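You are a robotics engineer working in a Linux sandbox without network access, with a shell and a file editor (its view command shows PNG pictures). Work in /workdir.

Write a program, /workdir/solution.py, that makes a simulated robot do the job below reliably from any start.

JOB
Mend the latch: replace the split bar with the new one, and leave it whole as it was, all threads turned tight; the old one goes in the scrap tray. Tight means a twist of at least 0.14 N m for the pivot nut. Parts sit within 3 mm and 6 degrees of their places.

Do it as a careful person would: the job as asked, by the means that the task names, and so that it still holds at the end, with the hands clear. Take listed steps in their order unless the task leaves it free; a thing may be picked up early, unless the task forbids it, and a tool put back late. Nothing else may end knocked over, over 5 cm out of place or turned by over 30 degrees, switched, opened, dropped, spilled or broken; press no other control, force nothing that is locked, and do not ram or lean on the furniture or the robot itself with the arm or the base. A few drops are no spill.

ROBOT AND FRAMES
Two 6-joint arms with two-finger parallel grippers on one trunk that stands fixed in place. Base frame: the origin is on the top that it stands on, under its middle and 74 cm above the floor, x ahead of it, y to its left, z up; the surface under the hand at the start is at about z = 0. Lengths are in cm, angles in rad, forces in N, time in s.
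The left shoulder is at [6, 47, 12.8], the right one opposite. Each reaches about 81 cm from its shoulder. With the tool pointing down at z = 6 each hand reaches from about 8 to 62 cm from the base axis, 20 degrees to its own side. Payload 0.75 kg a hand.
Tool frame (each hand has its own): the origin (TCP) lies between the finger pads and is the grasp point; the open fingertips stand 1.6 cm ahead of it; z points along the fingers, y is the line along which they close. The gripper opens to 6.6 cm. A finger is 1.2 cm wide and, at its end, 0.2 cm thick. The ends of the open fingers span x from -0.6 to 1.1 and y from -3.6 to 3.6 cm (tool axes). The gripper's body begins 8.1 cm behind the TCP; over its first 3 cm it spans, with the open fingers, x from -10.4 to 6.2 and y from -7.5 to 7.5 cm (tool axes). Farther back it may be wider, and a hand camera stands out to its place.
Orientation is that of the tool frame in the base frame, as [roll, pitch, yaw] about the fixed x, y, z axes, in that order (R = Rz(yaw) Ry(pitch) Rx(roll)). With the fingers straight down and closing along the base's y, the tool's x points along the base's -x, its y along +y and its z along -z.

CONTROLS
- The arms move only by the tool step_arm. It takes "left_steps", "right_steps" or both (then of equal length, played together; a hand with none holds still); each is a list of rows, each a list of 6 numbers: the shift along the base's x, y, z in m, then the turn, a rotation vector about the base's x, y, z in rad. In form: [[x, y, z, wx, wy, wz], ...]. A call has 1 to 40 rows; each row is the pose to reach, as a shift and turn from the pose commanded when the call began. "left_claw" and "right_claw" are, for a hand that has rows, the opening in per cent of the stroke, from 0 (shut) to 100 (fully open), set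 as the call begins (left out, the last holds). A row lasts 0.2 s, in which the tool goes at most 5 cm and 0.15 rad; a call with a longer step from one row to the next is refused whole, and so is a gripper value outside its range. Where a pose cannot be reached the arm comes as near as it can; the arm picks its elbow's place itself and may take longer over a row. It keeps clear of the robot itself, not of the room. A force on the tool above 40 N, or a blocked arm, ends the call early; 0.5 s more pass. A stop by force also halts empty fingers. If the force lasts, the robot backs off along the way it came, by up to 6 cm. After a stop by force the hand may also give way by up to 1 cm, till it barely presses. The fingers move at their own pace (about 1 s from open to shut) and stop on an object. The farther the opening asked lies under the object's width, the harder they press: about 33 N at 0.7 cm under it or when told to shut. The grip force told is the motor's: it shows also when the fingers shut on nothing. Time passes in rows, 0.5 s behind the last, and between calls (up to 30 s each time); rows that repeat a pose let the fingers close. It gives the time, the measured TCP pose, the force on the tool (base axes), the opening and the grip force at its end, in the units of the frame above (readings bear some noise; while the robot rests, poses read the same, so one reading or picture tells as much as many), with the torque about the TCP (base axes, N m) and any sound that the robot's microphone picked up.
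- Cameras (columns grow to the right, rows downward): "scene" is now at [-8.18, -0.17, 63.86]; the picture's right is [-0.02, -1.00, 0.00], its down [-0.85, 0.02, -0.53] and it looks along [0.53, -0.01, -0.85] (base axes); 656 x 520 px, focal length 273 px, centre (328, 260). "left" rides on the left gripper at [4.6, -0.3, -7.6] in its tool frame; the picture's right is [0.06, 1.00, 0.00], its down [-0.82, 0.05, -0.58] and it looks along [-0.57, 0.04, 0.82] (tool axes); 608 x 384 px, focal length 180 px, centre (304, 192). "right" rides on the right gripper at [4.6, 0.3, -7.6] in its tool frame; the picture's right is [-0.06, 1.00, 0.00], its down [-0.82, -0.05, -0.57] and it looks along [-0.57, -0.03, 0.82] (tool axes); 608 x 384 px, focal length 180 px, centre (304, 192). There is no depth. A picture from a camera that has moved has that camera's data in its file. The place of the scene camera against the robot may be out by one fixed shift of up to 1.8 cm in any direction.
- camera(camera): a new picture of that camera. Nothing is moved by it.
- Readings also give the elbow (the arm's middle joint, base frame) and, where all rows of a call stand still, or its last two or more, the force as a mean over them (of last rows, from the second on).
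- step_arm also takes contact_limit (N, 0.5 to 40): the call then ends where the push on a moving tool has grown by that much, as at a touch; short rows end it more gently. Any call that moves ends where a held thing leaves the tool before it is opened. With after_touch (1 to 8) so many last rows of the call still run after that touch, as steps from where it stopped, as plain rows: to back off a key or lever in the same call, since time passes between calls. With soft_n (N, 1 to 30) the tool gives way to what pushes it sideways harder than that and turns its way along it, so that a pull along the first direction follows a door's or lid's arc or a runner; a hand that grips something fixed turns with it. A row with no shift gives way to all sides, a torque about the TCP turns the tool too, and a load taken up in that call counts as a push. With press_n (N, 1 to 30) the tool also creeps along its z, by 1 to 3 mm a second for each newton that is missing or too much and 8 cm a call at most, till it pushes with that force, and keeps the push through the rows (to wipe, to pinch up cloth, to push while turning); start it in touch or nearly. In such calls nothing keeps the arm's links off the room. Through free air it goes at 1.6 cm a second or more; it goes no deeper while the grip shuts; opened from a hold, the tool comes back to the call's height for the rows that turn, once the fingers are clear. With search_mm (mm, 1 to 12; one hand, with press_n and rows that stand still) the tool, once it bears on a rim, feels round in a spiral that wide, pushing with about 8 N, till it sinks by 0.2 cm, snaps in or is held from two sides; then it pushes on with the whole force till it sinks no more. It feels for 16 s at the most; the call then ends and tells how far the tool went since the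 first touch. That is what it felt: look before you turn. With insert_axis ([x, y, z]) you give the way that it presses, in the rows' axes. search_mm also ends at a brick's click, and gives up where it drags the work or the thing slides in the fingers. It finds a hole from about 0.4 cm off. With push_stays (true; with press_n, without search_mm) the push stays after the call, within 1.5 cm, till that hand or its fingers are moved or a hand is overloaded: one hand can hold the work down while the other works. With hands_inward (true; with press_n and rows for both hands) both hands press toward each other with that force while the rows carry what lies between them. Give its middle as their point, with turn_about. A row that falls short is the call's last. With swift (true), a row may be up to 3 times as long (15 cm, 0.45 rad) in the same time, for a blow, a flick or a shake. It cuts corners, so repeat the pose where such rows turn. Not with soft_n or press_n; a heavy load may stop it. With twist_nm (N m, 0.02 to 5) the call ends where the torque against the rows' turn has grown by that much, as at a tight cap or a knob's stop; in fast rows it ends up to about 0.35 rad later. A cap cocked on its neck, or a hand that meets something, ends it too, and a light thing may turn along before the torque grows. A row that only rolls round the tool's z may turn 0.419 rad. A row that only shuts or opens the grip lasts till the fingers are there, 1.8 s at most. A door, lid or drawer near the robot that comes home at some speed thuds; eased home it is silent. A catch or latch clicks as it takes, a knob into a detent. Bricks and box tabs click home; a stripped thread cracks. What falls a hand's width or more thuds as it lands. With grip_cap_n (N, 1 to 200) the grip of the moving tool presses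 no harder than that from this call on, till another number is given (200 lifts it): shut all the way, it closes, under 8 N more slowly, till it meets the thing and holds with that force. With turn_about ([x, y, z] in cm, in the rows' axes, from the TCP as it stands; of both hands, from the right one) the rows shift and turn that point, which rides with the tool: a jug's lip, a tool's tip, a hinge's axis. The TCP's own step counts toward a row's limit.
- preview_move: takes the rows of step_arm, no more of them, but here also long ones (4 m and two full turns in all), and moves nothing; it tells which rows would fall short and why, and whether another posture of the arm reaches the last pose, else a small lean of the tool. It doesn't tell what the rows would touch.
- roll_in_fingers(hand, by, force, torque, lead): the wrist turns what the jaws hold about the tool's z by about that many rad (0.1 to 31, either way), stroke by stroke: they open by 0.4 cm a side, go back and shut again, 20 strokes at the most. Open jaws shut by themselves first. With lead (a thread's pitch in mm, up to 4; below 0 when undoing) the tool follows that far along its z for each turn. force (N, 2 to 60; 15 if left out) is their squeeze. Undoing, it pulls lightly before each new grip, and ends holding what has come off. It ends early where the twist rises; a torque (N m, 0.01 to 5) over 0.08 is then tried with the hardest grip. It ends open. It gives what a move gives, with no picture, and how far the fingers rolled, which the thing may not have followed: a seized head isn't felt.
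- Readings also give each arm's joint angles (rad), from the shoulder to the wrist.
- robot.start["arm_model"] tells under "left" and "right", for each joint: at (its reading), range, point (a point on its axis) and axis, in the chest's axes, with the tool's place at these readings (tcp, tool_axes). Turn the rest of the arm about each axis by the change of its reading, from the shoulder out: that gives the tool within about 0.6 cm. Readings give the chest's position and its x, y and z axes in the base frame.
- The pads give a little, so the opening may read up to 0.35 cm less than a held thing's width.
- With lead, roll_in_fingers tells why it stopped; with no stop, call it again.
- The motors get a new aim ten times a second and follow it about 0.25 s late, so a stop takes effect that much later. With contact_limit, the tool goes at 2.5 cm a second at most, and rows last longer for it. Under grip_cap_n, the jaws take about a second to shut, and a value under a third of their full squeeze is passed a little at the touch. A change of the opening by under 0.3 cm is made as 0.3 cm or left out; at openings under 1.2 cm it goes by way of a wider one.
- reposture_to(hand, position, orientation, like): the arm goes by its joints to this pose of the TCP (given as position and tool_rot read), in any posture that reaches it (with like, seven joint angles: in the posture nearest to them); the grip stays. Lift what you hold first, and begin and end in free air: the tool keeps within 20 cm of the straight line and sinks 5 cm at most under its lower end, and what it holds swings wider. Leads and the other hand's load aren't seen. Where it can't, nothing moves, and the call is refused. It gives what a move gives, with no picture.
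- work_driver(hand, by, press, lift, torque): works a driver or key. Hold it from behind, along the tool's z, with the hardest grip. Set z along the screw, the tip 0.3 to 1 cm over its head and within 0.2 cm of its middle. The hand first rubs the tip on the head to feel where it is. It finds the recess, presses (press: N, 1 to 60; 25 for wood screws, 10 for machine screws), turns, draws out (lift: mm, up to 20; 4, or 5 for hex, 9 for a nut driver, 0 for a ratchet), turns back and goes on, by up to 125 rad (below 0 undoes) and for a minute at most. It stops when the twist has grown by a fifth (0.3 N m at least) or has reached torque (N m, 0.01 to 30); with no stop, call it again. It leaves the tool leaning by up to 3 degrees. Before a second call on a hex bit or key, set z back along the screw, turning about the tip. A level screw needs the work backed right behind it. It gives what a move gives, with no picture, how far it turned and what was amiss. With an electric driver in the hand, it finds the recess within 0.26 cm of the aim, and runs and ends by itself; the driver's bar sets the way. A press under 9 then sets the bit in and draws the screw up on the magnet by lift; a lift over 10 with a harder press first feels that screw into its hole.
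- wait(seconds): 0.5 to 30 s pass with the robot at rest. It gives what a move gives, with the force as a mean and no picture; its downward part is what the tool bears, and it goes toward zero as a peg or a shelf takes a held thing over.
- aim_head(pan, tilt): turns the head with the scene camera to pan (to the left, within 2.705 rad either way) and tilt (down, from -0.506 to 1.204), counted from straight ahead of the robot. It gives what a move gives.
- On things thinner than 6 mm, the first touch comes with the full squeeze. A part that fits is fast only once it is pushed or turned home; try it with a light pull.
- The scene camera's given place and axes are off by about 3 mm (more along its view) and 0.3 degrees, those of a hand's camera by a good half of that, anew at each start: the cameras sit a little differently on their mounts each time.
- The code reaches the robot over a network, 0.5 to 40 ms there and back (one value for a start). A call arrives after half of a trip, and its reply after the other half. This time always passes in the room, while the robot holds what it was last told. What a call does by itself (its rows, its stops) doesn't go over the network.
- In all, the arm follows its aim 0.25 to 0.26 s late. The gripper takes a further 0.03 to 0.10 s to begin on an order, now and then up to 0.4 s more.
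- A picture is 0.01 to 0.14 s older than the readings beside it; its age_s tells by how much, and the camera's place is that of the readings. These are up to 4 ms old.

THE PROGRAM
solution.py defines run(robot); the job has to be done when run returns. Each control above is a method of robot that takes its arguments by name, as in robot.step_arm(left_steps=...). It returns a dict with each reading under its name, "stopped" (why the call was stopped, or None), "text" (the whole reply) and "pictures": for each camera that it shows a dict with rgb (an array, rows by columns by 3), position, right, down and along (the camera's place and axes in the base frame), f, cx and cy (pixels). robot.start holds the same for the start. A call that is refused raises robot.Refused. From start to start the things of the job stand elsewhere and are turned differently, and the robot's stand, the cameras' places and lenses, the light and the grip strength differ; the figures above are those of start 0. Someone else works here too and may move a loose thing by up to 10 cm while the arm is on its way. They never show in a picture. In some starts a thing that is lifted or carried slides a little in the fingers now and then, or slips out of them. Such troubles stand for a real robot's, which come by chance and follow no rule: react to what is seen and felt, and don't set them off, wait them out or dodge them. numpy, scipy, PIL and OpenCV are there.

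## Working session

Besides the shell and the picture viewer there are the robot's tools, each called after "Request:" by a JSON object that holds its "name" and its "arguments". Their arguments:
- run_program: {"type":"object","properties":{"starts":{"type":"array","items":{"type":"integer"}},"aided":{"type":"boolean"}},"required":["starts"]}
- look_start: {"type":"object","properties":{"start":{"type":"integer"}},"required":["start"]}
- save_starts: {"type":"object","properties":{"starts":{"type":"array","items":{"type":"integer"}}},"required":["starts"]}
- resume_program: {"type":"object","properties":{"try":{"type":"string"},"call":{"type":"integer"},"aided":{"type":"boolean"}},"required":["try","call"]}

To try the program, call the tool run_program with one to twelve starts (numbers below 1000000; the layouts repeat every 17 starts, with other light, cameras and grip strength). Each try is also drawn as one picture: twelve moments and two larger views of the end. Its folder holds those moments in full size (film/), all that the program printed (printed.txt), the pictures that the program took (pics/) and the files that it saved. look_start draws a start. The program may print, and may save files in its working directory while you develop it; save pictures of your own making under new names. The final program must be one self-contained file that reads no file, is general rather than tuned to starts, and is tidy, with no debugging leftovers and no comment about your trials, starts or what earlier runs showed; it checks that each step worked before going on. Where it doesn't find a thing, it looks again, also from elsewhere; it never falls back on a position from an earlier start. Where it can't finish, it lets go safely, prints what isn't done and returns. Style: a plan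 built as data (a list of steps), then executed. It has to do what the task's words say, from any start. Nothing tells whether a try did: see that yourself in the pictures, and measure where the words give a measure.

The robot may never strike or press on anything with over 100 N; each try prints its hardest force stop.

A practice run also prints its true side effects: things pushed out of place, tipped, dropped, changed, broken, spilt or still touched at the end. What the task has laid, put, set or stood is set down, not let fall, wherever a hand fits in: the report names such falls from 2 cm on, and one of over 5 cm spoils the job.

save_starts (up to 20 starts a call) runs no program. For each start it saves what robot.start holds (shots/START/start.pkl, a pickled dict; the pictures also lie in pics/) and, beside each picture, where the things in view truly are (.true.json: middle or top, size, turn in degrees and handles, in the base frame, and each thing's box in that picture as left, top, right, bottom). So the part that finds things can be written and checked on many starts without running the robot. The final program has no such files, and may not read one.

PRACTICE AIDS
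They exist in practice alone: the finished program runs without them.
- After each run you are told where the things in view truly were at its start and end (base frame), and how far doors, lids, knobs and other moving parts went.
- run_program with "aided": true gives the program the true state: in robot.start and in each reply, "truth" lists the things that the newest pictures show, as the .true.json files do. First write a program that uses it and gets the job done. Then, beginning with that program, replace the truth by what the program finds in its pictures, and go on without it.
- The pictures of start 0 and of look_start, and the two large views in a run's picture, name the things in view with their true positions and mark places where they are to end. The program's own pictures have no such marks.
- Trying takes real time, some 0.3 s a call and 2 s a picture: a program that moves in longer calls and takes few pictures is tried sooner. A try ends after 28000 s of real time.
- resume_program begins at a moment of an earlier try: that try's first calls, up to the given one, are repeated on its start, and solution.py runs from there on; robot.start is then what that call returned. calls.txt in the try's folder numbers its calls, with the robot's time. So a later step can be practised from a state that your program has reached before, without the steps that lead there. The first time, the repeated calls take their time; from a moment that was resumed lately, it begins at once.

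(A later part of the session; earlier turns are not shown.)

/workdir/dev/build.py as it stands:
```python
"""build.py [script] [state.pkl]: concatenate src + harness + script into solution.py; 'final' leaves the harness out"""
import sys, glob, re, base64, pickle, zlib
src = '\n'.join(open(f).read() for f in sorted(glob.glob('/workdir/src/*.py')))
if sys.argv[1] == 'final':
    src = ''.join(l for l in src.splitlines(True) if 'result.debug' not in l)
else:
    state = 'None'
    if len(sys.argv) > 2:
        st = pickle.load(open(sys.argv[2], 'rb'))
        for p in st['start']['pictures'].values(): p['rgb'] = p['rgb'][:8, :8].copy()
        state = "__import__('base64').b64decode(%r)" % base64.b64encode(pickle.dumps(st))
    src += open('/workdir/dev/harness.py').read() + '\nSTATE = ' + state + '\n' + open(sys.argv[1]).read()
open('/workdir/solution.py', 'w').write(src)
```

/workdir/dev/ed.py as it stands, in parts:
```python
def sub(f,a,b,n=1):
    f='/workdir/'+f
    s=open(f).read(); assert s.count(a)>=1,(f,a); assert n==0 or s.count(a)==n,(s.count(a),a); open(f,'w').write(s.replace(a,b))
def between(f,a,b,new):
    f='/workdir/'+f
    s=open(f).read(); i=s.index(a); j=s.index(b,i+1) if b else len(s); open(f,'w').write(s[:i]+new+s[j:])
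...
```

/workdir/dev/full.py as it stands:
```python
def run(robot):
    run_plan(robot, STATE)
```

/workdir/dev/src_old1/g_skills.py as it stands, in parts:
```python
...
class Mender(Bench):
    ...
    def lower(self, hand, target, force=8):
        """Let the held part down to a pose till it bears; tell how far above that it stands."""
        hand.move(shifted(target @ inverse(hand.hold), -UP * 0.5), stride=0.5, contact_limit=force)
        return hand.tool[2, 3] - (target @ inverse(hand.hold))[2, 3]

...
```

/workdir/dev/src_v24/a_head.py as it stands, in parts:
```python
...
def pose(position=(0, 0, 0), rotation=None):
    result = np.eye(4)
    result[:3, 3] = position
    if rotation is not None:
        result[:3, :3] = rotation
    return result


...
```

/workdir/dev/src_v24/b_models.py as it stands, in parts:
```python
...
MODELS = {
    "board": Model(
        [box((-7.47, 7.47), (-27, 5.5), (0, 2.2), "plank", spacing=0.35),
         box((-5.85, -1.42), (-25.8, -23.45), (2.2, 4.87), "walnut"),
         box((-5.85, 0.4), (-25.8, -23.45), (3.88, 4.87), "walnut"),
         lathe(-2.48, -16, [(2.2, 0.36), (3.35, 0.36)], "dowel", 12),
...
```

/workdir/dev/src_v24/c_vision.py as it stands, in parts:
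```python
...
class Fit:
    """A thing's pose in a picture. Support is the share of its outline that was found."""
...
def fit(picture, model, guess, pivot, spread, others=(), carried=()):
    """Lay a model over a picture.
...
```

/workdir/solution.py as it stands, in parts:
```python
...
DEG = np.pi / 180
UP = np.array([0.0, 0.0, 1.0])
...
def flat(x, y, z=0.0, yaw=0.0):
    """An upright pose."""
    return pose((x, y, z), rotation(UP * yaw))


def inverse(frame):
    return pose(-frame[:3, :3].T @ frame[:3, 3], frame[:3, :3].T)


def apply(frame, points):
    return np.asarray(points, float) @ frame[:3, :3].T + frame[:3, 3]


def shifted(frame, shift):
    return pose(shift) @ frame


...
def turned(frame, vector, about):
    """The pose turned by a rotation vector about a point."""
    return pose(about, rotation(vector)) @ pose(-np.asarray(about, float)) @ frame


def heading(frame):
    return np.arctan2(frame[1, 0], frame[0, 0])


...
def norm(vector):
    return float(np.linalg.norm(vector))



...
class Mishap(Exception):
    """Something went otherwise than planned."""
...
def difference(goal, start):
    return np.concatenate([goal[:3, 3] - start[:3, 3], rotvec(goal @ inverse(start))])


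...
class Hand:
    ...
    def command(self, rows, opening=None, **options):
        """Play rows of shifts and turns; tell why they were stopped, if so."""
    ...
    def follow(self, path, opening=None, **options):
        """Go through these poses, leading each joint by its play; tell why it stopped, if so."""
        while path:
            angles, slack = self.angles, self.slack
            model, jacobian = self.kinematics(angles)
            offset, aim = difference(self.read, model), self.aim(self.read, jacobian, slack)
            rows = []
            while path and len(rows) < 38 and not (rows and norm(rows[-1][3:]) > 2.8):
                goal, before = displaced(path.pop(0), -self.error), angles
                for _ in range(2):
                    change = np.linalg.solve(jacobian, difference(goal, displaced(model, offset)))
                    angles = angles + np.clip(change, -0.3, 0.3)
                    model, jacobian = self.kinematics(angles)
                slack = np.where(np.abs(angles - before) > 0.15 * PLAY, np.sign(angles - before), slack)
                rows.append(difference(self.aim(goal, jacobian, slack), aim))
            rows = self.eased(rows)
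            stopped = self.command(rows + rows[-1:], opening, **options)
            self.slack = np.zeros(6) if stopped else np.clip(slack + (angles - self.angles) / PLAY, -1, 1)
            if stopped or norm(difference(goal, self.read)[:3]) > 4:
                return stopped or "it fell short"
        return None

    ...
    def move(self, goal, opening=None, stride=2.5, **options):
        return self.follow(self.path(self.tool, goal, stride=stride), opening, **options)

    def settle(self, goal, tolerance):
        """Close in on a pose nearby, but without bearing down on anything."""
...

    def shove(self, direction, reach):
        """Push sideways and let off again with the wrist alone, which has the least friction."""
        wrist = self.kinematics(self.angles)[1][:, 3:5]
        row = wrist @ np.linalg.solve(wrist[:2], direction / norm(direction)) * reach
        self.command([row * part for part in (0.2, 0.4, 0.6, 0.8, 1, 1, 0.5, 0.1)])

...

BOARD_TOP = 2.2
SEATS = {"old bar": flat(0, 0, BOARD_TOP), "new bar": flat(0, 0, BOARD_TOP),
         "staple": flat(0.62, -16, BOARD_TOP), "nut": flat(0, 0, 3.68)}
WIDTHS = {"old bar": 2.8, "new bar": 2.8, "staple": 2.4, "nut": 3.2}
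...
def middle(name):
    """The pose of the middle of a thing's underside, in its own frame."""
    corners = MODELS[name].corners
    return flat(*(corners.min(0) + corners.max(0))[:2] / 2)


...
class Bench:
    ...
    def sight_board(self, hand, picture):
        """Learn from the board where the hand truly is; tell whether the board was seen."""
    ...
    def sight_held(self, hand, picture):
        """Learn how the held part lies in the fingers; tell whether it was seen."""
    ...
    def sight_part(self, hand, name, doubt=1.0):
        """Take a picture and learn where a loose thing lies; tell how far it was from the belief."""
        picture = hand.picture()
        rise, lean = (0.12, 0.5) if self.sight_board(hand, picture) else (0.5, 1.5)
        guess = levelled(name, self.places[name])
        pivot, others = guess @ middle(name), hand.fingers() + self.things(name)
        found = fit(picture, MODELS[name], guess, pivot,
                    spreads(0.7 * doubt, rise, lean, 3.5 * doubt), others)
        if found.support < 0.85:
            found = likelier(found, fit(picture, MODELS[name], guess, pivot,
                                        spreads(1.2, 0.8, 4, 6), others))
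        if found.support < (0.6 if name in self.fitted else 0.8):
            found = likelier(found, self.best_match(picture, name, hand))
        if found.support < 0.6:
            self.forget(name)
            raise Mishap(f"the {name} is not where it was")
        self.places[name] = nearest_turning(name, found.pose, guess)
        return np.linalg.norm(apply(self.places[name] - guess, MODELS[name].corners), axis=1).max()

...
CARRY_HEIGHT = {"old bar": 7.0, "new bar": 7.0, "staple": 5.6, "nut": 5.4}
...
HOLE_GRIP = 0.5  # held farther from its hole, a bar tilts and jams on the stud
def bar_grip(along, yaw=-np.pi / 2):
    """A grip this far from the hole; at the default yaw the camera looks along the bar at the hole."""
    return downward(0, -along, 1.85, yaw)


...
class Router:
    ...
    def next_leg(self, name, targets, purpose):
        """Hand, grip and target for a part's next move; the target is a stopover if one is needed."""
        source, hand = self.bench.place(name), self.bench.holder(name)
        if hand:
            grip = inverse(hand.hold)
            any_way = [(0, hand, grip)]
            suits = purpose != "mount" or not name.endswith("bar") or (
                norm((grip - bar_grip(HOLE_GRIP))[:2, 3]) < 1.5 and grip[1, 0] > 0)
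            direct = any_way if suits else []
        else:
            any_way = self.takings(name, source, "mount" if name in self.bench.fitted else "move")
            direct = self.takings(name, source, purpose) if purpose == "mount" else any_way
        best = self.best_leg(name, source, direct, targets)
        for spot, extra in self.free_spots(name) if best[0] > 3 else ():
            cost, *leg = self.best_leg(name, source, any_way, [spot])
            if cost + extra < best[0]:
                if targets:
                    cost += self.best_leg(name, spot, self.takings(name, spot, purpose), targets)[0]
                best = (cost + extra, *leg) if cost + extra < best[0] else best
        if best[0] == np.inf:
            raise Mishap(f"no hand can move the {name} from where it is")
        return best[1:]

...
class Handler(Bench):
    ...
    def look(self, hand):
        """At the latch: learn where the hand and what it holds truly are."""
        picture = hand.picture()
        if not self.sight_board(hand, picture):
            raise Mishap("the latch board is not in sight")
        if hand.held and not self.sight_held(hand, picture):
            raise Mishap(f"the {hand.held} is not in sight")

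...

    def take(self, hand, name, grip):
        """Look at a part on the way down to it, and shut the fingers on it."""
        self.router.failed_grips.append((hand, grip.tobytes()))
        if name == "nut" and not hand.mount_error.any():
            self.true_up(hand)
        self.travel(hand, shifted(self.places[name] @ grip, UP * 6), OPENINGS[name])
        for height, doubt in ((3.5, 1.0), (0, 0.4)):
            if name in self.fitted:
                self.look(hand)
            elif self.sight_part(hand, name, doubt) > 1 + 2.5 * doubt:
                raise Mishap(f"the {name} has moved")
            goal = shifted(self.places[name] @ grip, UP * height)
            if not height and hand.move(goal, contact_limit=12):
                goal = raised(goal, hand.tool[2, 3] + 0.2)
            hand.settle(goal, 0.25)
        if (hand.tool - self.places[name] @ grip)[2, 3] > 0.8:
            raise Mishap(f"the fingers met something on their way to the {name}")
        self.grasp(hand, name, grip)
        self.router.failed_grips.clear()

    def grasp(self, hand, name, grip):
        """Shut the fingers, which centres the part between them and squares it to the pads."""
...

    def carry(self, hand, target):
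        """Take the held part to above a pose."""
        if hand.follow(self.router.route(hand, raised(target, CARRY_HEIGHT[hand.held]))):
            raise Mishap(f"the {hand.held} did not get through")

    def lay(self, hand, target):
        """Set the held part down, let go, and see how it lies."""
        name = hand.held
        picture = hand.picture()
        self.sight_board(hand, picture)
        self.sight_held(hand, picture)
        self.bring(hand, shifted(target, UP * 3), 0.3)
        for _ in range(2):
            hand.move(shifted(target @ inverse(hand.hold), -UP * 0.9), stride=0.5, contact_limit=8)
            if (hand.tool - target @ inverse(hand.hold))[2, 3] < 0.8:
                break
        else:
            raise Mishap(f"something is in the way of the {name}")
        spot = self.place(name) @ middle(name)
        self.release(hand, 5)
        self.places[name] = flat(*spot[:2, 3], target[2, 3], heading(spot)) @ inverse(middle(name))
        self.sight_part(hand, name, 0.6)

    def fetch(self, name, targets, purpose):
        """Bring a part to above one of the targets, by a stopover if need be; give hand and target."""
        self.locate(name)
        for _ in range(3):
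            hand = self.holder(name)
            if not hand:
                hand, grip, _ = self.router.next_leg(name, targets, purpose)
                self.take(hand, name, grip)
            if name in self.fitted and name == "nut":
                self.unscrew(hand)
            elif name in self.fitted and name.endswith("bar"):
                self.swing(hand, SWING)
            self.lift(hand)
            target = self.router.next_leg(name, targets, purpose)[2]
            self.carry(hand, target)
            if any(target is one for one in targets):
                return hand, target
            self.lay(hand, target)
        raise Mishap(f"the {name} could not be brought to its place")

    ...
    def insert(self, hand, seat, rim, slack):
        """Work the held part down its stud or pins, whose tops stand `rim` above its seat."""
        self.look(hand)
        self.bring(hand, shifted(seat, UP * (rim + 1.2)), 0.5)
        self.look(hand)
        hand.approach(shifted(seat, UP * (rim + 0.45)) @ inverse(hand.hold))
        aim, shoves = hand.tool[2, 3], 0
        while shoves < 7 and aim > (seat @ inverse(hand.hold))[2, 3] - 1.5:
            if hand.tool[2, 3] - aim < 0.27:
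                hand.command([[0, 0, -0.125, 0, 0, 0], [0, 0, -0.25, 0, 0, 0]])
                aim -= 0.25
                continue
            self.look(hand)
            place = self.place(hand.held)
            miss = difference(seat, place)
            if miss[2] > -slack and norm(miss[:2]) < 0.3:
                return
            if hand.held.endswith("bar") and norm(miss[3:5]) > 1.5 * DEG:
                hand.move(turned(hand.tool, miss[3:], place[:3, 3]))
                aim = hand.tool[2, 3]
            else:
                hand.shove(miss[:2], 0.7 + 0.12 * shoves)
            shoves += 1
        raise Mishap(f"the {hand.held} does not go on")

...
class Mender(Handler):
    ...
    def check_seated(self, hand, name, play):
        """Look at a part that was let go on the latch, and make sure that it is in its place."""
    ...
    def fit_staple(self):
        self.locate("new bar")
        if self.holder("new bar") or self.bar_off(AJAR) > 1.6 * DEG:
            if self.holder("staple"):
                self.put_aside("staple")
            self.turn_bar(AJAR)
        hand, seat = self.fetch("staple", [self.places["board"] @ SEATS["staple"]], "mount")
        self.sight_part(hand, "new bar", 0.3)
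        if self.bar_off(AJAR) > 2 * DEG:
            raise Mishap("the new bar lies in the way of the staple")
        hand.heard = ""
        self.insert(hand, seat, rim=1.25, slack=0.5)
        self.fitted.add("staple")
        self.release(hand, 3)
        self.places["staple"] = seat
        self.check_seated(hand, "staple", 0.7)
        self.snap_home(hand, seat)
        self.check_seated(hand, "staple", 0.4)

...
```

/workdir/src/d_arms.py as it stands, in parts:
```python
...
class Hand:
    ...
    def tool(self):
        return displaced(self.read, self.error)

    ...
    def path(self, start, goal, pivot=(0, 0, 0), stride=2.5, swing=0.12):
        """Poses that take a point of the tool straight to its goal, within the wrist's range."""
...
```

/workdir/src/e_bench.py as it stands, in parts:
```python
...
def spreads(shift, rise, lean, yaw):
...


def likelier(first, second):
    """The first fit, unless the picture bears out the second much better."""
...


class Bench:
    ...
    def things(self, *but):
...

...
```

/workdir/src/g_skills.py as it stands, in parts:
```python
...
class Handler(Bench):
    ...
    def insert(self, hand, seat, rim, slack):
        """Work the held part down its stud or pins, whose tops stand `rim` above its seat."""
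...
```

```bash
cd /workdir && cp -r src dev/src_v28 && cat dev/ed.py && python3 - <<'E'
import sys; sys.path.insert(0,'/workdir/dev')
from ed import *
between(E,'        found = Fit(None)\n        for spread in (spreads(0.35','        if found.support < (0.55 if','''        found = Fit(None)
        for spread, least in ((spreads(0.35, 0.3, 1.2, 1.2), 50), (spreads(1.0, 0.8, 3, 3), 100))[not hand.sighted:]:
            if found.support < 0.85:
                trial = fit(picture, MODELS["board"], board, pose(hand.tool[:3, 3]), spread,
                            with_hand, self.things("board", hand.held))
                found = likelier(found, trial) if trial.extent > least else found
''')
E
sed -n '/def sight_board/,/return True/p' src/e_bench.py
```

```text
def sub(f,a,b,n=1):
    f='/workdir/'+f
    s=open(f).read(); assert s.count(a)>=1,(f,a); assert n==0 or s.count(a)==n,(s.count(a),a); open(f,'w').write(s.replace(a,b))
def between(f,a,b,new):
    f='/workdir/'+f
    s=open(f).read(); i=s.index(a); j=s.index(b,i+1) if b else len(s); open(f,'w').write(s[:i]+new+s[j:])
A='src/a_head.py'; B='src/b_models.py'; C='src/c_vision.py'; D='src/d_arms.py'; E='src/e_bench.py'; F='src/f_routes.py'; G='src/g_skills.py'; H='src/h_plan.py'
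    def sight_board(self, hand, picture):
        """Learn from the board where the hand truly is; tell whether the board was seen."""
        board = self.places["board"]
        with_hand = hand.fingers() + ([(MODELS[hand.held], self.place(hand.held))] if hand.held else [])
        found = Fit(None)
        for spread, least in ((spreads(0.35, 0.3, 1.2, 1.2), 50), (spreads(1.0, 0.8, 3, 3), 100))[not hand.sighted:]:
            if found.support < 0.85:
                trial = fit(picture, MODELS["board"], board, pose(hand.tool[:3, 3]), spread,
                            with_hand, self.things("board", hand.held))
                found = likelier(found, trial) if trial.extent > least else found
        if found.support < (0.55 if found.extent > 90 else 0.65) or found.extent < 50:
            return False
        hand.error = difference(board @ inverse(found.pose) @ hand.tool, hand.read)
        hand.sighted = True
        picture.camera = hand.camera
        return True
```

```bash
cd /workdir && python3 - <<'E'
import sys; sys.path.insert(0,'/workdir/dev')
from ed import *
between(E,'        found = Fit(None)\n        for spread, least in','            return False\n        hand.error','''        searches = [(spreads(0.35, 0.3, 1.2, 1.2), 50)] if hand.sighted else []
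        found = Fit(None)
        for spread, least_outline in searches + [(spreads(1.0, 0.8, 3, 3), 100)]:
            if found.support < 0.85:
                trial = fit(picture, MODELS["board"], board, pose(hand.tool[:3, 3]), spread,
                            with_hand, self.things("board", hand.held))
                found = likelier(found, trial) if trial.extent > least_outline else found
        if found.support < (0.55 if found.extent > 90 else 0.65):
''')
sub(D,'''    def shove(self, direction, reach):''','''    def lower(self, goal, beyond, force):
        """Go down to a pose, and beyond it till something is touched; tell the height over the pose.

        A stop on the way may be no more than the joints' friction turning round, so it is tried again.
        """
        for _ in range(3):
            stopped = self.move(shifted(goal, -UP * beyond), stride=0.5, contact_limit=force)
            height = (self.tool - goal)[2, 3]
            if not stopped or height < 0.4:
                break
        return height

    def shove(self, direction, reach):''')
between(G,'        for height, doubt in ((3.5, 1.0), (0, 0.4)):','        self.grasp(hand, name, grip)\n        self.router','''        self.make_sure(hand, name, 1.0)
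        hand.settle(shifted(self.places[name] @ grip, UP * 3.5), 0.25)
        self.make_sure(hand, name, 0.4)
        height = hand.lower(self.places[name] @ grip, 0.9 if name in BARS else 0, 12)
        if height > 0.8:
            raise Mishap(f"the fingers met something on their way to the {name}")
        if name in BARS:
            self.places[name] = shifted(self.places[name], UP * height)
''')
sub(G,'''    def take(self, hand, name, grip):
        """Look at a part on the way down to it, and shut the fingers on it."""
''','''    def make_sure(self, hand, name, doubt):
        """See that a part is still about where the hand is heading."""
        if name in self.fitted:
            self.look(hand)
        elif self.sight_part(hand, name, doubt) > 1 + 2.5 * doubt:
            raise Mishap(f"the {name} has moved")

    def take(self, hand, name, grip):
        """Look at a part on the way down to it, and shut the fingers on it.

        A bar droops in a shallow grip, so the fingers go down till they touch what it lies on.
        """
''')
between(G,'        for _ in range(2):\n            hand.move(shifted(target @','        spot = self.place(name) @ middle(name)','''        if hand.lower(target @ inverse(hand.hold), 0.9, 8) > 0.8:
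            raise Mishap(f"something is in the way of the {name}")
''')
between(G,'        picture = hand.picture()\n        self.sight_board(hand, picture)\n        if not self.sight_held(hand, picture):\n            raise Mishap(f"the {name} is not','    def carry(','''        for _ in range(3):
            picture = hand.picture()
            self.sight_board(hand, picture)
            if not self.sight_held(hand, picture):
                raise Mishap(f"the {name} is not in sight")
            place = self.place(name)
            if apply(place, MODELS[name].corners)[:, 2].min() > CARRY_HEIGHT[name] - 1.3:
                return
            level = flat(*place[:2, 3], CARRY_HEIGHT[name], heading(place))
            hand.move(level @ inverse(hand.hold), contact_limit=20)
        raise Mishap(f"the {name} does not come free")

''')
between(G,'        aim, shoves = hand.tool[2, 3], 0','        raise Mishap(f"the {hand.held} does not go on")','''        aim, shoves, way = hand.tool[2, 3], 0, np.zeros(2)
        while shoves < 7 and aim > (seat @ inverse(hand.hold))[2, 3] - 1.5:
            if hand.tool[2, 3] - aim < 0.27:
                hand.command([[0, 0, -0.125, 0, 0, 0], [0, 0, -0.25, 0, 0, 0]])
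                aim -= 0.25
                continue
            self.look(hand)
            place = self.place(hand.held)
            miss = difference(seat, place)
            if miss[2] > -slack and norm(miss[:2]) < 0.3:
                return
            jammed = hand.held in BARS and miss[2] > -1 and norm(miss[3:5]) > 1.5 * DEG
            if jammed and shoves % 2:
                hand.move(turned(hand.tool, miss[3:], place[:3, 3]))
            else:
                way = miss[:2] - 0.12 * way
                way /= norm(way)
                hand.shove(way, 0.7 + 0.12 * shoves)
            shoves += 1
''')
sub(D,'np.linalg.solve(wrist[:2], direction / norm(direction))','np.linalg.solve(wrist[:2], direction)')
sub(E,'BOARD_TOP = 2.2\n','BOARD_TOP = 2.2\nBARS = ("old bar", "new bar")\n')
import re
for f in (E,F,G,H):
    s=open(f).read()
    s=re.sub(r'not (\w+(?:\.\w+)?)\.endswith\("bar"\)',r'\1 not in BARS',s)
    s=re.sub(r'(\w+(?:\.\w+)?)\.endswith\("bar"\)',r'\1 in BARS',s)
    open(f,'w').write(s)
between(F,'            suits = purpose != "mount"','            direct = any_way if','''            miss = difference(grip, bar_grip(HOLE_GRIP))
            suits = purpose != "mount" or name not in BARS or (norm(miss[:2]) < 1.5 and norm(miss[3:]) < 0.2)
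''')
sub(H,'rim=1.25, slack=0.5','rim=1.25, slack=0.8')
sub(H,'self.check_seated(hand, "staple", 0.7)','self.check_seated(hand, "staple", 0.9)')
E
grep -n "BARS" src/*.py; python3 dev/build.py dev/full.py && python3 -m pyflakes solution.py 2>&1 | head
```

```text
src/e_bench.py:5:BARS = ("old bar", "new bar")
src/e_bench.py:34:    slope = np.arcsin(spot[2, 1]) if name in BARS else 0
src/e_bench.py:64:    slopes = np.linspace(-0.3, 0.3, 31) if name in BARS else [0]
src/e_bench.py:152:        droop = 4 if name in BARS else 1
src/f_routes.py:90:            suits = purpose != "mount" or name not in BARS or (norm(miss[:2]) < 1.5 and norm(miss[3:]) < 0.2)
src/g_skills.py:61:        height = hand.lower(self.places[name] @ grip, 0.9 if name in BARS else 0, 12)
src/g_skills.py:64:        if name in BARS:
src/g_skills.py:142:            elif name in self.fitted and name in BARS:
src/g_skills.py:184:            jammed = hand.held in BARS and miss[2] > -1 and norm(miss[3:5]) > 1.5 * DEG
python3.13: No module named pyflakes
```

Request:
{"name": "run_program", "arguments": {"starts": [13,20,24,29,31,32,33,34,35,36,38,39], "aided": true}}

```text
start 13: the program ran to its end; ended at 593 s after 340 calls; force stops 0; side effects: none; picture: runs/029_start13/film.png
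truly, at the start (base frame, cm): new bar middle [18.4, 14.3, 2.0], turned 51.0 degrees; latch staple middle [38.3, 2.0, 3.6], turned -90.0 degrees; latch keeper middle [34.9, -6.6, 3.6], turned -90.0 degrees; pivot nut middle [37.7, 18.0, 4.9], turned -90.0 degrees; split bar middle [37.7, 6.0, 4.2], turned -90.0 degrees; latch scrap top [36.7, -22.0, 0.4], turned -90.0 degrees; scrap tray middle [36.7, -22.0, 1.5], turned -90.0 degrees; latch leaflet middle [58.6, 8.1, 13.3], turned -82.0 degrees; front shoe middle [24.4, 47.1, 2.5], turned -90.0 degrees; shoe spring middle [26.3, 52.9, 1.4], turned -90.0 degrees; shoe spring middle [22.5, 52.9, 1.4], turned -90.0 degrees
truly, at the end (base frame, cm): new bar middle [37.7, 5.9, 4.2], turned -90.0 degrees; latch staple middle [38.3, 2.0, 3.6], turned -90.0 degrees; latch keeper middle [34.9, -6.6, 3.6], turned -90.0 degrees; pivot nut middle [37.7, 18.0, 4.9], turned 149.0 degrees; split bar middle [36.9, -22.1, 2.4], turned 179.0 degrees; latch scrap top [36.7, -22.0, 0.4], turned -90.0 degrees; front shoe middle [24.4, 47.1, 2.5], turned -90.0 degrees; shoe spring middle [26.3, 52.9, 1.4], turned -90.0 degrees; scrap tray middle [36.7, -22.0, 1.5], turned -90.0 degrees; drum clamp plate middle [24.4, 74.8, 2.2], turned -90.0 degrees
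ALL DONE ['heard: snap', '']

start 20: the program ran to its end; ended at 1046 s after 517 calls; force stops 0; side effects: none; picture: runs/029_start20/film.png
truly, at the start (base frame, cm): new bar middle [16.0, -16.4, 2.0], turned 48.0 degrees; latch staple middle [38.3, -18.0, 3.6], turned -90.0 degrees; latch keeper middle [34.9, -26.6, 3.6], turned -90.0 degrees; pivot nut middle [37.7, -2.0, 4.9], turned -90.0 degrees; split bar middle [37.7, -14.0, 4.2], turned -90.0 degrees; latch scrap top [36.7, -42.0, 0.4], turned -90.0 degrees; drum clamp plate middle [24.4, 54.8, 2.2], turned -90.0 degrees; setting plate middle [24.4, 60.0, 2.1], turned -90.0 degrees; shoe spring middle [26.3, 32.9, 1.4], turned -90.0 degrees; shoe spring middle [22.5, 32.9, 1.4], turned -90.0 degrees; front shoe middle [24.4, 27.1, 2.5], turned -90.0 degrees; scrap tray middle [36.7, -42.0, 1.5], turned -90.0 degrees
truly, at the end (base frame, cm): new bar middle [16.0, -16.4, 2.0], turned 48.0 degrees; latch staple middle [32.3, -14.9, 3.6], turned 0.0 degrees; split bar middle [15.7, -4.4, 2.0], turned 50.0 degrees; front shoe middle [24.4, 27.1, 2.5], turned -90.0 degrees; shoe spring middle [22.5, 32.9, 1.4], turned -90.0 degrees; shoe spring middle [26.3, 32.9, 1.4], turned -90.0 degrees; drum clamp plate middle [24.4, 54.8, 2.2], turned -90.0 degrees; setting plate middle [24.4, 60.0, 2.1], turned -90.0 degrees; latch leaflet middle [61.1, -4.3, 13.3], turned -88.0 degrees; scrap tray middle [36.7, -42.0, 1.5], turned -90.0 degrees
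#165 Mishap: the old bar could not be brought to its place
#215 Mishap: the old bar could not be brought to its place
#268 Mishap: the old bar could not be brought to its place
#318 Mishap: the old bar could not be brought to its place
#366 Mishap: the old bar could not be brought to its place
#417 Mishap: the old bar could not be brought to its place
#466 Mishap: the old bar could not be brought to its place
#516 Mishap: the old bar could not be brought to its place
#517 Not done lay the split bar in the scrap tray

start 24: the program ran to its end; ended at 614 s after 351 calls; force stops 0; side effects: none; picture: runs/029_start24/film.png
truly, at the start (base frame, cm): new bar middle [21.7, 11.1, 2.0], turned 92.0 degrees; latch staple middle [38.3, 2.0, 3.6], turned -90.0 degrees; latch keeper middle [35.0, -6.6, 3.6], turned -90.0 degrees; pivot nut middle [37.7, 18.0, 4.9], turned -90.0 degrees; split bar middle [37.7, 6.0, 4.2], turned -90.0 degrees; latch scrap top [36.7, -22.0, 0.4], turned -90.0 degrees; scrap tray middle [36.7, -22.0, 1.5], turned -90.0 degrees; latch leaflet middle [59.0, 11.1, 13.3], turned -89.0 degrees; front shoe middle [24.4, 47.1, 2.5], turned -90.0 degrees
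truly, at the end (base frame, cm): new bar middle [37.7, 6.0, 4.2], turned -90.0 degrees; latch staple middle [38.3, 2.0, 3.6], turned -90.0 degrees; latch keeper middle [35.0, -6.6, 3.6], turned -90.0 degrees; pivot nut middle [37.7, 18.0, 4.9], turned -177.0 degrees; split bar middle [36.9, -22.1, 2.4], turned -180.0 degrees; latch scrap top [36.7, -22.0, 0.4], turned -90.0 degrees; front shoe middle [24.4, 47.1, 2.5], turned -90.0 degrees; shoe spring middle [22.5, 52.9, 1.4], turned -90.0 degrees; shoe spring middle [26.3, 52.9, 1.4], turned -90.0 degrees; scrap tray middle [36.7, -22.0, 1.5], turned -90.0 degrees; drum clamp plate middle [24.4, 74.8, 2.2], turned -90.0 degrees
ALL DONE ['heard: snap', '']

start 29: the program ran to its end; ended at 654 s after 351 calls; force stops 0; side effects: none; picture: runs/029_start29/film.png
truly, at the start (base frame, cm): new bar middle [15.4, 3.5, 2.0], turned -57.0 degrees; latch staple middle [38.3, -8.0, 3.6], turned -90.0 degrees; latch keeper middle [34.9, -16.6, 3.6], turned -90.0 degrees; pivot nut middle [37.7, 8.0, 4.9], turned -90.0 degrees; split bar middle [37.7, -4.0, 4.2], turned -90.0 degrees; latch scrap top [36.7, -32.0, 0.4], turned -90.0 degrees; scrap tray middle [36.7, -32.0, 1.5], turned -90.0 degrees; latch leaflet middle [56.9, 0.9, 13.3], turned -88.0 degrees; front shoe middle [24.4, 37.1, 2.5], turned -90.0 degrees
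truly, at the end (base frame, cm): new bar middle [37.7, -4.0, 4.2], turned -90.0 degrees; latch staple middle [38.3, -8.0, 3.6], turned -90.0 degrees; latch keeper middle [34.9, -16.6, 3.6], turned -90.0 degrees; pivot nut middle [37.7, 8.0, 4.9], turned -177.0 degrees; split bar middle [37.0, -32.2, 2.4], turned 179.0 degrees; latch scrap top [36.7, -32.0, 0.4], turned -90.0 degrees; front shoe middle [24.4, 37.1, 2.5], turned -90.0 degrees; shoe spring middle [22.5, 42.9, 1.4], turned -90.0 degrees; shoe spring middle [26.3, 42.9, 1.4], turned -90.0 degrees; scrap tray middle [36.7, -32.0, 1.5], turned -90.0 degrees; drum clamp plate middle [24.4, 64.8, 2.2], turned -90.0 degrees; setting plate middle [24.4, 70.0, 2.1], turned -90.0 degrees
#124 Mishap: something is in the way of the old bar
ALL DONE ['', 'heard: snap']

start 31: the program ran to its end; ended at 584 s after 332 calls; force stops 0; side effects: none; picture: runs/029_start31/film.png
truly, at the start (base frame, cm): new bar middle [20.4, 3.8, 2.0], turned 69.0 degrees; latch staple middle [38.3, 2.0, 3.6], turned -90.0 degrees; latch keeper middle [34.9, -6.6, 3.6], turned -90.0 degrees; pivot nut middle [37.7, 18.0, 4.9], turned -90.0 degrees; split bar middle [37.7, 6.0, 4.2], turned -90.0 degrees; latch scrap top [36.7, -22.0, 0.4], turned -90.0 degrees; scrap tray middle [36.7, -22.0, 1.5], turned -90.0 degrees; latch leaflet middle [59.1, 6.7, 13.3], turned -94.0 degrees; front shoe middle [24.4, 47.1, 2.5], turned -90.0 degrees; shoe spring middle [26.3, 52.9, 1.4], turned -90.0 degrees; shoe spring middle [22.5, 52.9, 1.4], turned -90.0 degrees
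truly, at the end (base frame, cm): new bar middle [37.7, 6.0, 4.2], turned -90.0 degrees; latch staple middle [38.3, 2.0, 3.6], turned -90.0 degrees; latch keeper middle [34.9, -6.6, 3.6], turned -90.0 degrees; pivot nut middle [37.7, 18.0, 4.9], turned -173.0 degrees; split bar middle [36.8, -22.0, 2.4], turned -180.0 degrees; latch scrap top [36.7, -22.0, 0.4], turned -90.0 degrees; front shoe middle [24.4, 47.1, 2.5], turned -90.0 degrees; shoe spring middle [22.5, 52.9, 1.4], turned -90.0 degrees; shoe spring middle [26.3, 52.9, 1.4], turned -90.0 degrees; scrap tray middle [36.7, -22.0, 1.5], turned -90.0 degrees; drum clamp plate middle [24.4, 74.8, 2.2], turned -90.0 degrees
ALL DONE ['heard: snap', '']

start 32: the program ran to its end; ended at 930 s after 480 calls; force stops 0; side effects: none; picture: runs/029_start32/film.png
truly, at the start (base frame, cm): new bar middle [18.9, 12.7, 2.0], turned -54.0 degrees; latch staple middle [38.3, 2.0, 3.6], turned -90.0 degrees; latch keeper middle [34.9, -6.6, 3.6], turned -90.0 degrees; pivot nut middle [37.7, 18.0, 4.9], turned -90.0 degrees; split bar middle [37.7, 6.0, 4.2], turned -90.0 degrees; latch scrap top [36.7, -22.0, 0.4], turned -90.0 degrees; scrap tray middle [36.7, -22.0, 1.5], turned -90.0 degrees; latch leaflet middle [57.0, 14.6, 13.3], turned -89.0 degrees; front shoe middle [24.4, 47.1, 2.5], turned -90.0 degrees; shoe spring middle [26.3, 52.9, 1.4], turned -90.0 degrees; shoe spring middle [22.5, 52.9, 1.4], turned -90.0 degrees
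truly, at the end (base frame, cm): new bar middle [18.9, 12.7, 2.0], turned -54.0 degrees; latch staple middle [32.0, 5.2, 3.6], turned 179.0 degrees; latch keeper middle [34.9, -6.6, 3.6], turned -90.0 degrees; pivot nut middle [33.3, 20.4, 3.5], turned 2.0 degrees; split bar middle [13.7, -0.2, 2.0], turned -47.0 degrees; latch scrap top [36.7, -22.0, 0.4], turned -90.0 degrees; front shoe middle [24.4, 47.1, 2.5], turned -90.0 degrees; shoe spring middle [26.3, 52.9, 1.4], turned -90.0 degrees; shoe spring middle [22.5, 52.9, 1.4], turned -90.0 degrees; scrap tray middle [36.7, -22.0, 1.5], turned -90.0 degrees; latch leaflet middle [57.0, 14.6, 13.3], turned -89.0 degrees
#152 Mishap: the old bar could not be brought to its place
#198 Mishap: the old bar could not be brought to its place
#245 Mishap: the old bar could not be brought to its place
#293 Mishap: the old bar could not be brought to its place
#340 Mishap: the old bar could not be brought to its place
#387 Mishap: the old bar could not be brought to its place
#433 Mishap: the old bar could not be brought to its place
#479 Mishap: the old bar could not be brought to its place
#480 Not done lay the split bar in the scrap tray

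start 33: the program ran to its end; ended at 585 s after 313 calls; force stops 0; side effects: none; picture: runs/029_start33/film.png
truly, at the start (base frame, cm): new bar middle [17.4, -6.2, 2.0], turned 128.0 degrees; latch staple middle [38.3, -18.0, 3.6], turned -90.0 degrees; latch keeper middle [35.0, -26.6, 3.6], turned -90.0 degrees; pivot nut middle [37.7, -2.0, 4.9], turned -90.0 degrees; split bar middle [37.7, -14.0, 4.2], turned -90.0 degrees; latch scrap top [36.7, -42.0, 0.4], turned -90.0 degrees; scrap tray middle [36.7, -42.0, 1.5], turned -90.0 degrees; front shoe middle [24.4, 27.1, 2.5], turned -90.0 degrees; latch leaflet middle [59.8, -11.0, 13.3], turned -98.0 degrees; shoe spring middle [26.3, 32.9, 1.4], turned -90.0 degrees; shoe spring middle [22.5, 32.9, 1.4], turned -90.0 degrees
truly, at the end (base frame, cm): new bar middle [37.7, -14.0, 4.2], turned -90.0 degrees; latch staple middle [38.3, -18.0, 3.6], turned -90.0 degrees; latch keeper middle [35.0, -26.6, 3.6], turned -90.0 degrees; pivot nut middle [37.7, -2.0, 4.9], turned -41.0 degrees; split bar middle [37.1, -41.4, 2.4], turned 1.0 degrees; latch scrap top [36.7, -42.0, 0.4], turned -90.0 degrees; front shoe middle [24.4, 27.1, 2.5], turned -90.0 degrees; shoe spring middle [22.5, 32.9, 1.4], turned -90.0 degrees; shoe spring middle [26.3, 32.9, 1.4], turned -90.0 degrees; scrap tray middle [36.7, -42.0, 1.5], turned -90.0 degrees; drum clamp plate middle [24.4, 54.8, 2.2], turned -90.0 degrees; setting plate middle [24.4, 60.0, 2.1], turned -90.0 degrees
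ALL DONE ['', 'heard: snap']

start 34: the program ran to its end; ended at 684 s after 375 calls; force stops 0; side effects: none; picture: runs/029_start34/film.png
truly, at the start (base frame, cm): new bar middle [30.8, -11.5, 2.0], turned -176.0 degrees; latch staple middle [38.3, 2.0, 3.6], turned -90.0 degrees; latch keeper middle [35.0, -6.6, 3.6], turned -90.0 degrees; pivot nut middle [37.7, 18.0, 4.9], turned -90.0 degrees; split bar middle [37.7, 6.0, 4.2], turned -90.0 degrees; latch scrap top [36.7, -22.0, 0.4], turned -90.0 degrees; scrap tray middle [36.7, -22.0, 1.5], turned -90.0 degrees; latch leaflet middle [59.8, 11.9, 13.3], turned -89.0 degrees; front shoe middle [24.4, 47.1, 2.5], turned -90.0 degrees
truly, at the end (base frame, cm): new bar middle [37.6, 6.0, 4.2], turned -90.0 degrees; latch staple middle [38.3, 2.0, 3.6], turned -90.0 degrees; latch keeper middle [35.0, -6.6, 3.6], turned -90.0 degrees; pivot nut middle [37.7, 18.0, 4.9], turned 153.0 degrees; split bar middle [36.6, -21.9, 2.4], turned 180.0 degrees; latch scrap top [36.7, -22.0, 0.4], turned -90.0 degrees; front shoe middle [24.4, 47.1, 2.5], turned -90.0 degrees; shoe spring middle [26.3, 52.9, 1.4], turned -90.0 degrees; shoe spring middle [22.5, 52.9, 1.4], turned -90.0 degrees; scrap tray middle [36.7, -22.0, 1.5], turned -90.0 degrees
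ALL DONE ['heard: snap', '']

start 35: the program ran to its end; ended at 569 s after 324 calls; force stops 0; side effects: none; picture: runs/029_start35/film.png
truly, at the start (base frame, cm): new bar middle [14.8, 13.3, 2.0], turned 68.0 degrees; latch staple middle [38.3, 2.0, 3.6], turned -90.0 degrees; latch keeper middle [34.9, -6.6, 3.6], turned -90.0 degrees; pivot nut middle [37.7, 18.0, 4.9], turned -90.0 degrees; split bar middle [37.7, 6.0, 4.2], turned -90.0 degrees; latch scrap top [36.7, -22.0, 0.4], turned -90.0 degrees; scrap tray middle [36.7, -22.0, 1.5], turned -90.0 degrees; latch leaflet middle [58.7, 12.2, 13.3], turned -90.0 degrees; front shoe middle [24.4, 47.1, 2.5], turned -90.0 degrees; shoe spring middle [26.3, 52.9, 1.4], turned -90.0 degrees; shoe spring middle [22.5, 52.9, 1.4], turned -90.0 degrees
truly, at the end (base frame, cm): new bar middle [37.7, 6.0, 4.2], turned -90.0 degrees; latch staple middle [38.3, 2.0, 3.6], turned -90.0 degrees; latch keeper middle [34.9, -6.6, 3.6], turned -90.0 degrees; pivot nut middle [37.7, 18.0, 4.9], turned -171.0 degrees; split bar middle [36.9, -22.1, 2.4], turned 179.0 degrees; latch scrap top [36.7, -22.0, 0.4], turned -90.0 degrees; front shoe middle [24.4, 47.1, 2.5], turned -90.0 degrees; shoe spring middle [22.5, 52.9, 1.4], turned -90.0 degrees; shoe spring middle [26.3, 52.9, 1.4], turned -90.0 degrees; scrap tray middle [36.7, -22.0, 1.5], turned -90.0 degrees
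ALL DONE ['heard: snap', '']

start 36: the program ran to its end; ended at 615 s after 332 calls; force stops 0; side effects: none; picture: runs/029_start36/film.png
truly, at the start (base frame, cm): new bar middle [24.6, 13.2, 2.0], turned 88.0 degrees; latch staple middle [38.3, 2.0, 3.6], turned -90.0 degrees; latch keeper middle [35.0, -6.6, 3.6], turned -90.0 degrees; pivot nut middle [37.7, 18.0, 4.9], turned -90.0 degrees; split bar middle [37.7, 6.0, 4.2], turned -90.0 degrees; latch scrap top [36.7, -22.0, 0.4], turned -90.0 degrees; scrap tray middle [36.7, -22.0, 1.5], turned -90.0 degrees; latch leaflet middle [57.9, 17.4, 13.3], turned -92.0 degrees; front shoe middle [24.4, 47.1, 2.5], turned -90.0 degrees; shoe spring middle [26.3, 52.9, 1.4], turned -90.0 degrees; shoe spring middle [22.5, 52.9, 1.4], turned -90.0 degrees
truly, at the end (base frame, cm): new bar middle [37.7, 6.0, 4.2], turned -90.0 degrees; latch staple middle [38.3, 2.0, 3.6], turned -90.0 degrees; latch keeper middle [35.0, -6.6, 3.6], turned -90.0 degrees; pivot nut middle [37.7, 18.0, 4.9], turned -173.0 degrees; split bar middle [36.9, -22.0, 2.4], turned -180.0 degrees; latch scrap top [36.7, -22.0, 0.4], turned -90.0 degrees; front shoe middle [24.4, 47.1, 2.5], turned -90.0 degrees; shoe spring middle [22.5, 52.9, 1.4], turned -90.0 degrees; shoe spring middle [26.3, 52.9, 1.4], turned -90.0 degrees; scrap tray middle [36.7, -22.0, 1.5], turned -90.0 degrees; latch leaflet middle [57.9, 17.4, 13.3], turned -92.0 degrees
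ALL DONE ['heard: snap', '']

start 38: the program ran to its end; ended at 578 s after 330 calls; force stops 0; side effects: none; picture: runs/029_start38/film.png
truly, at the start (base frame, cm): new bar middle [16.2, 6.2, 2.0], turned -85.0 degrees; latch staple middle [38.3, 2.0, 3.6], turned -90.0 degrees; latch keeper middle [34.9, -6.6, 3.6], turned -90.0 degrees; pivot nut middle [37.7, 18.0, 4.9], turned -90.0 degrees; split bar middle [37.7, 6.0, 4.2], turned -90.0 degrees; latch scrap top [36.7, -22.0, 0.4], turned -90.0 degrees; scrap tray middle [36.7, -22.0, 1.5], turned -90.0 degrees; latch leaflet middle [57.8, 20.0, 13.3], turned -86.0 degrees; front shoe middle [24.4, 47.1, 2.5], turned -90.0 degrees
truly, at the end (base frame, cm): new bar middle [37.7, 6.1, 4.2], turned -90.0 degrees; latch staple middle [38.3, 2.0, 3.6], turned -90.0 degrees; latch keeper middle [34.9, -6.6, 3.6], turned -90.0 degrees; pivot nut middle [37.7, 18.0, 4.9], turned -173.0 degrees; split bar middle [36.5, -22.3, 2.4], turned 179.0 degrees; latch scrap top [36.7, -22.0, 0.4], turned -90.0 degrees; front shoe middle [24.4, 47.1, 2.5], turned -90.0 degrees; shoe spring middle [22.5, 52.9, 1.4], turned -90.0 degrees; shoe spring middle [26.3, 52.9, 1.4], turned -90.0 degrees; scrap tray middle [36.7, -22.0, 1.5], turned -90.0 degrees; latch leaflet middle [57.8, 20.0, 13.3], turned -86.0 degrees
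#147 !! new bar went [16.2  6.2  2. ] -> [11.6  3.4  2. ] tilt 0
#147 Mishap: the new bar has moved
#150 Mishap: the new bar has moved
ALL DONE ['heard: snap', '']

start 39: the program ran to its end; ended at 606 s after 340 calls; force stops 0; side effects: none; picture: runs/029_start39/film.png
truly, at the start (base frame, cm): new bar middle [17.2, -0.2, 2.0], turned -75.0 degrees; latch staple middle [38.3, 2.0, 3.6], turned -90.0 degrees; latch keeper middle [34.9, -6.6, 3.6], turned -90.0 degrees; pivot nut middle [37.7, 18.0, 4.9], turned -90.0 degrees; split bar middle [37.7, 6.0, 4.2], turned -90.0 degrees; latch scrap top [36.7, -22.0, 0.4], turned -90.0 degrees; scrap tray middle [36.7, -22.0, 1.5], turned -90.0 degrees; latch leaflet middle [58.0, 7.2, 13.3], turned -85.0 degrees; front shoe middle [24.4, 47.1, 2.5], turned -90.0 degrees
truly, at the end (base frame, cm): new bar middle [37.6, 6.0, 4.2], turned -90.0 degrees; latch staple middle [38.3, 2.0, 3.6], turned -90.0 degrees; latch keeper middle [34.9, -6.6, 3.6], turned -90.0 degrees; pivot nut middle [37.7, 18.0, 4.9], turned -175.0 degrees; split bar middle [36.9, -21.8, 2.4], turned -179.0 degrees; latch scrap top [36.7, -22.0, 0.4], turned -90.0 degrees; front shoe middle [24.4, 47.1, 2.5], turned -90.0 degrees; shoe spring middle [26.3, 52.9, 1.4], turned -90.0 degrees; shoe spring middle [22.5, 52.9, 1.4], turned -90.0 degrees; scrap tray middle [36.7, -22.0, 1.5], turned -90.0 degrees; drum clamp plate middle [24.4, 74.8, 2.2], turned -90.0 degrees
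ALL DONE ['heard: snap', '']
```

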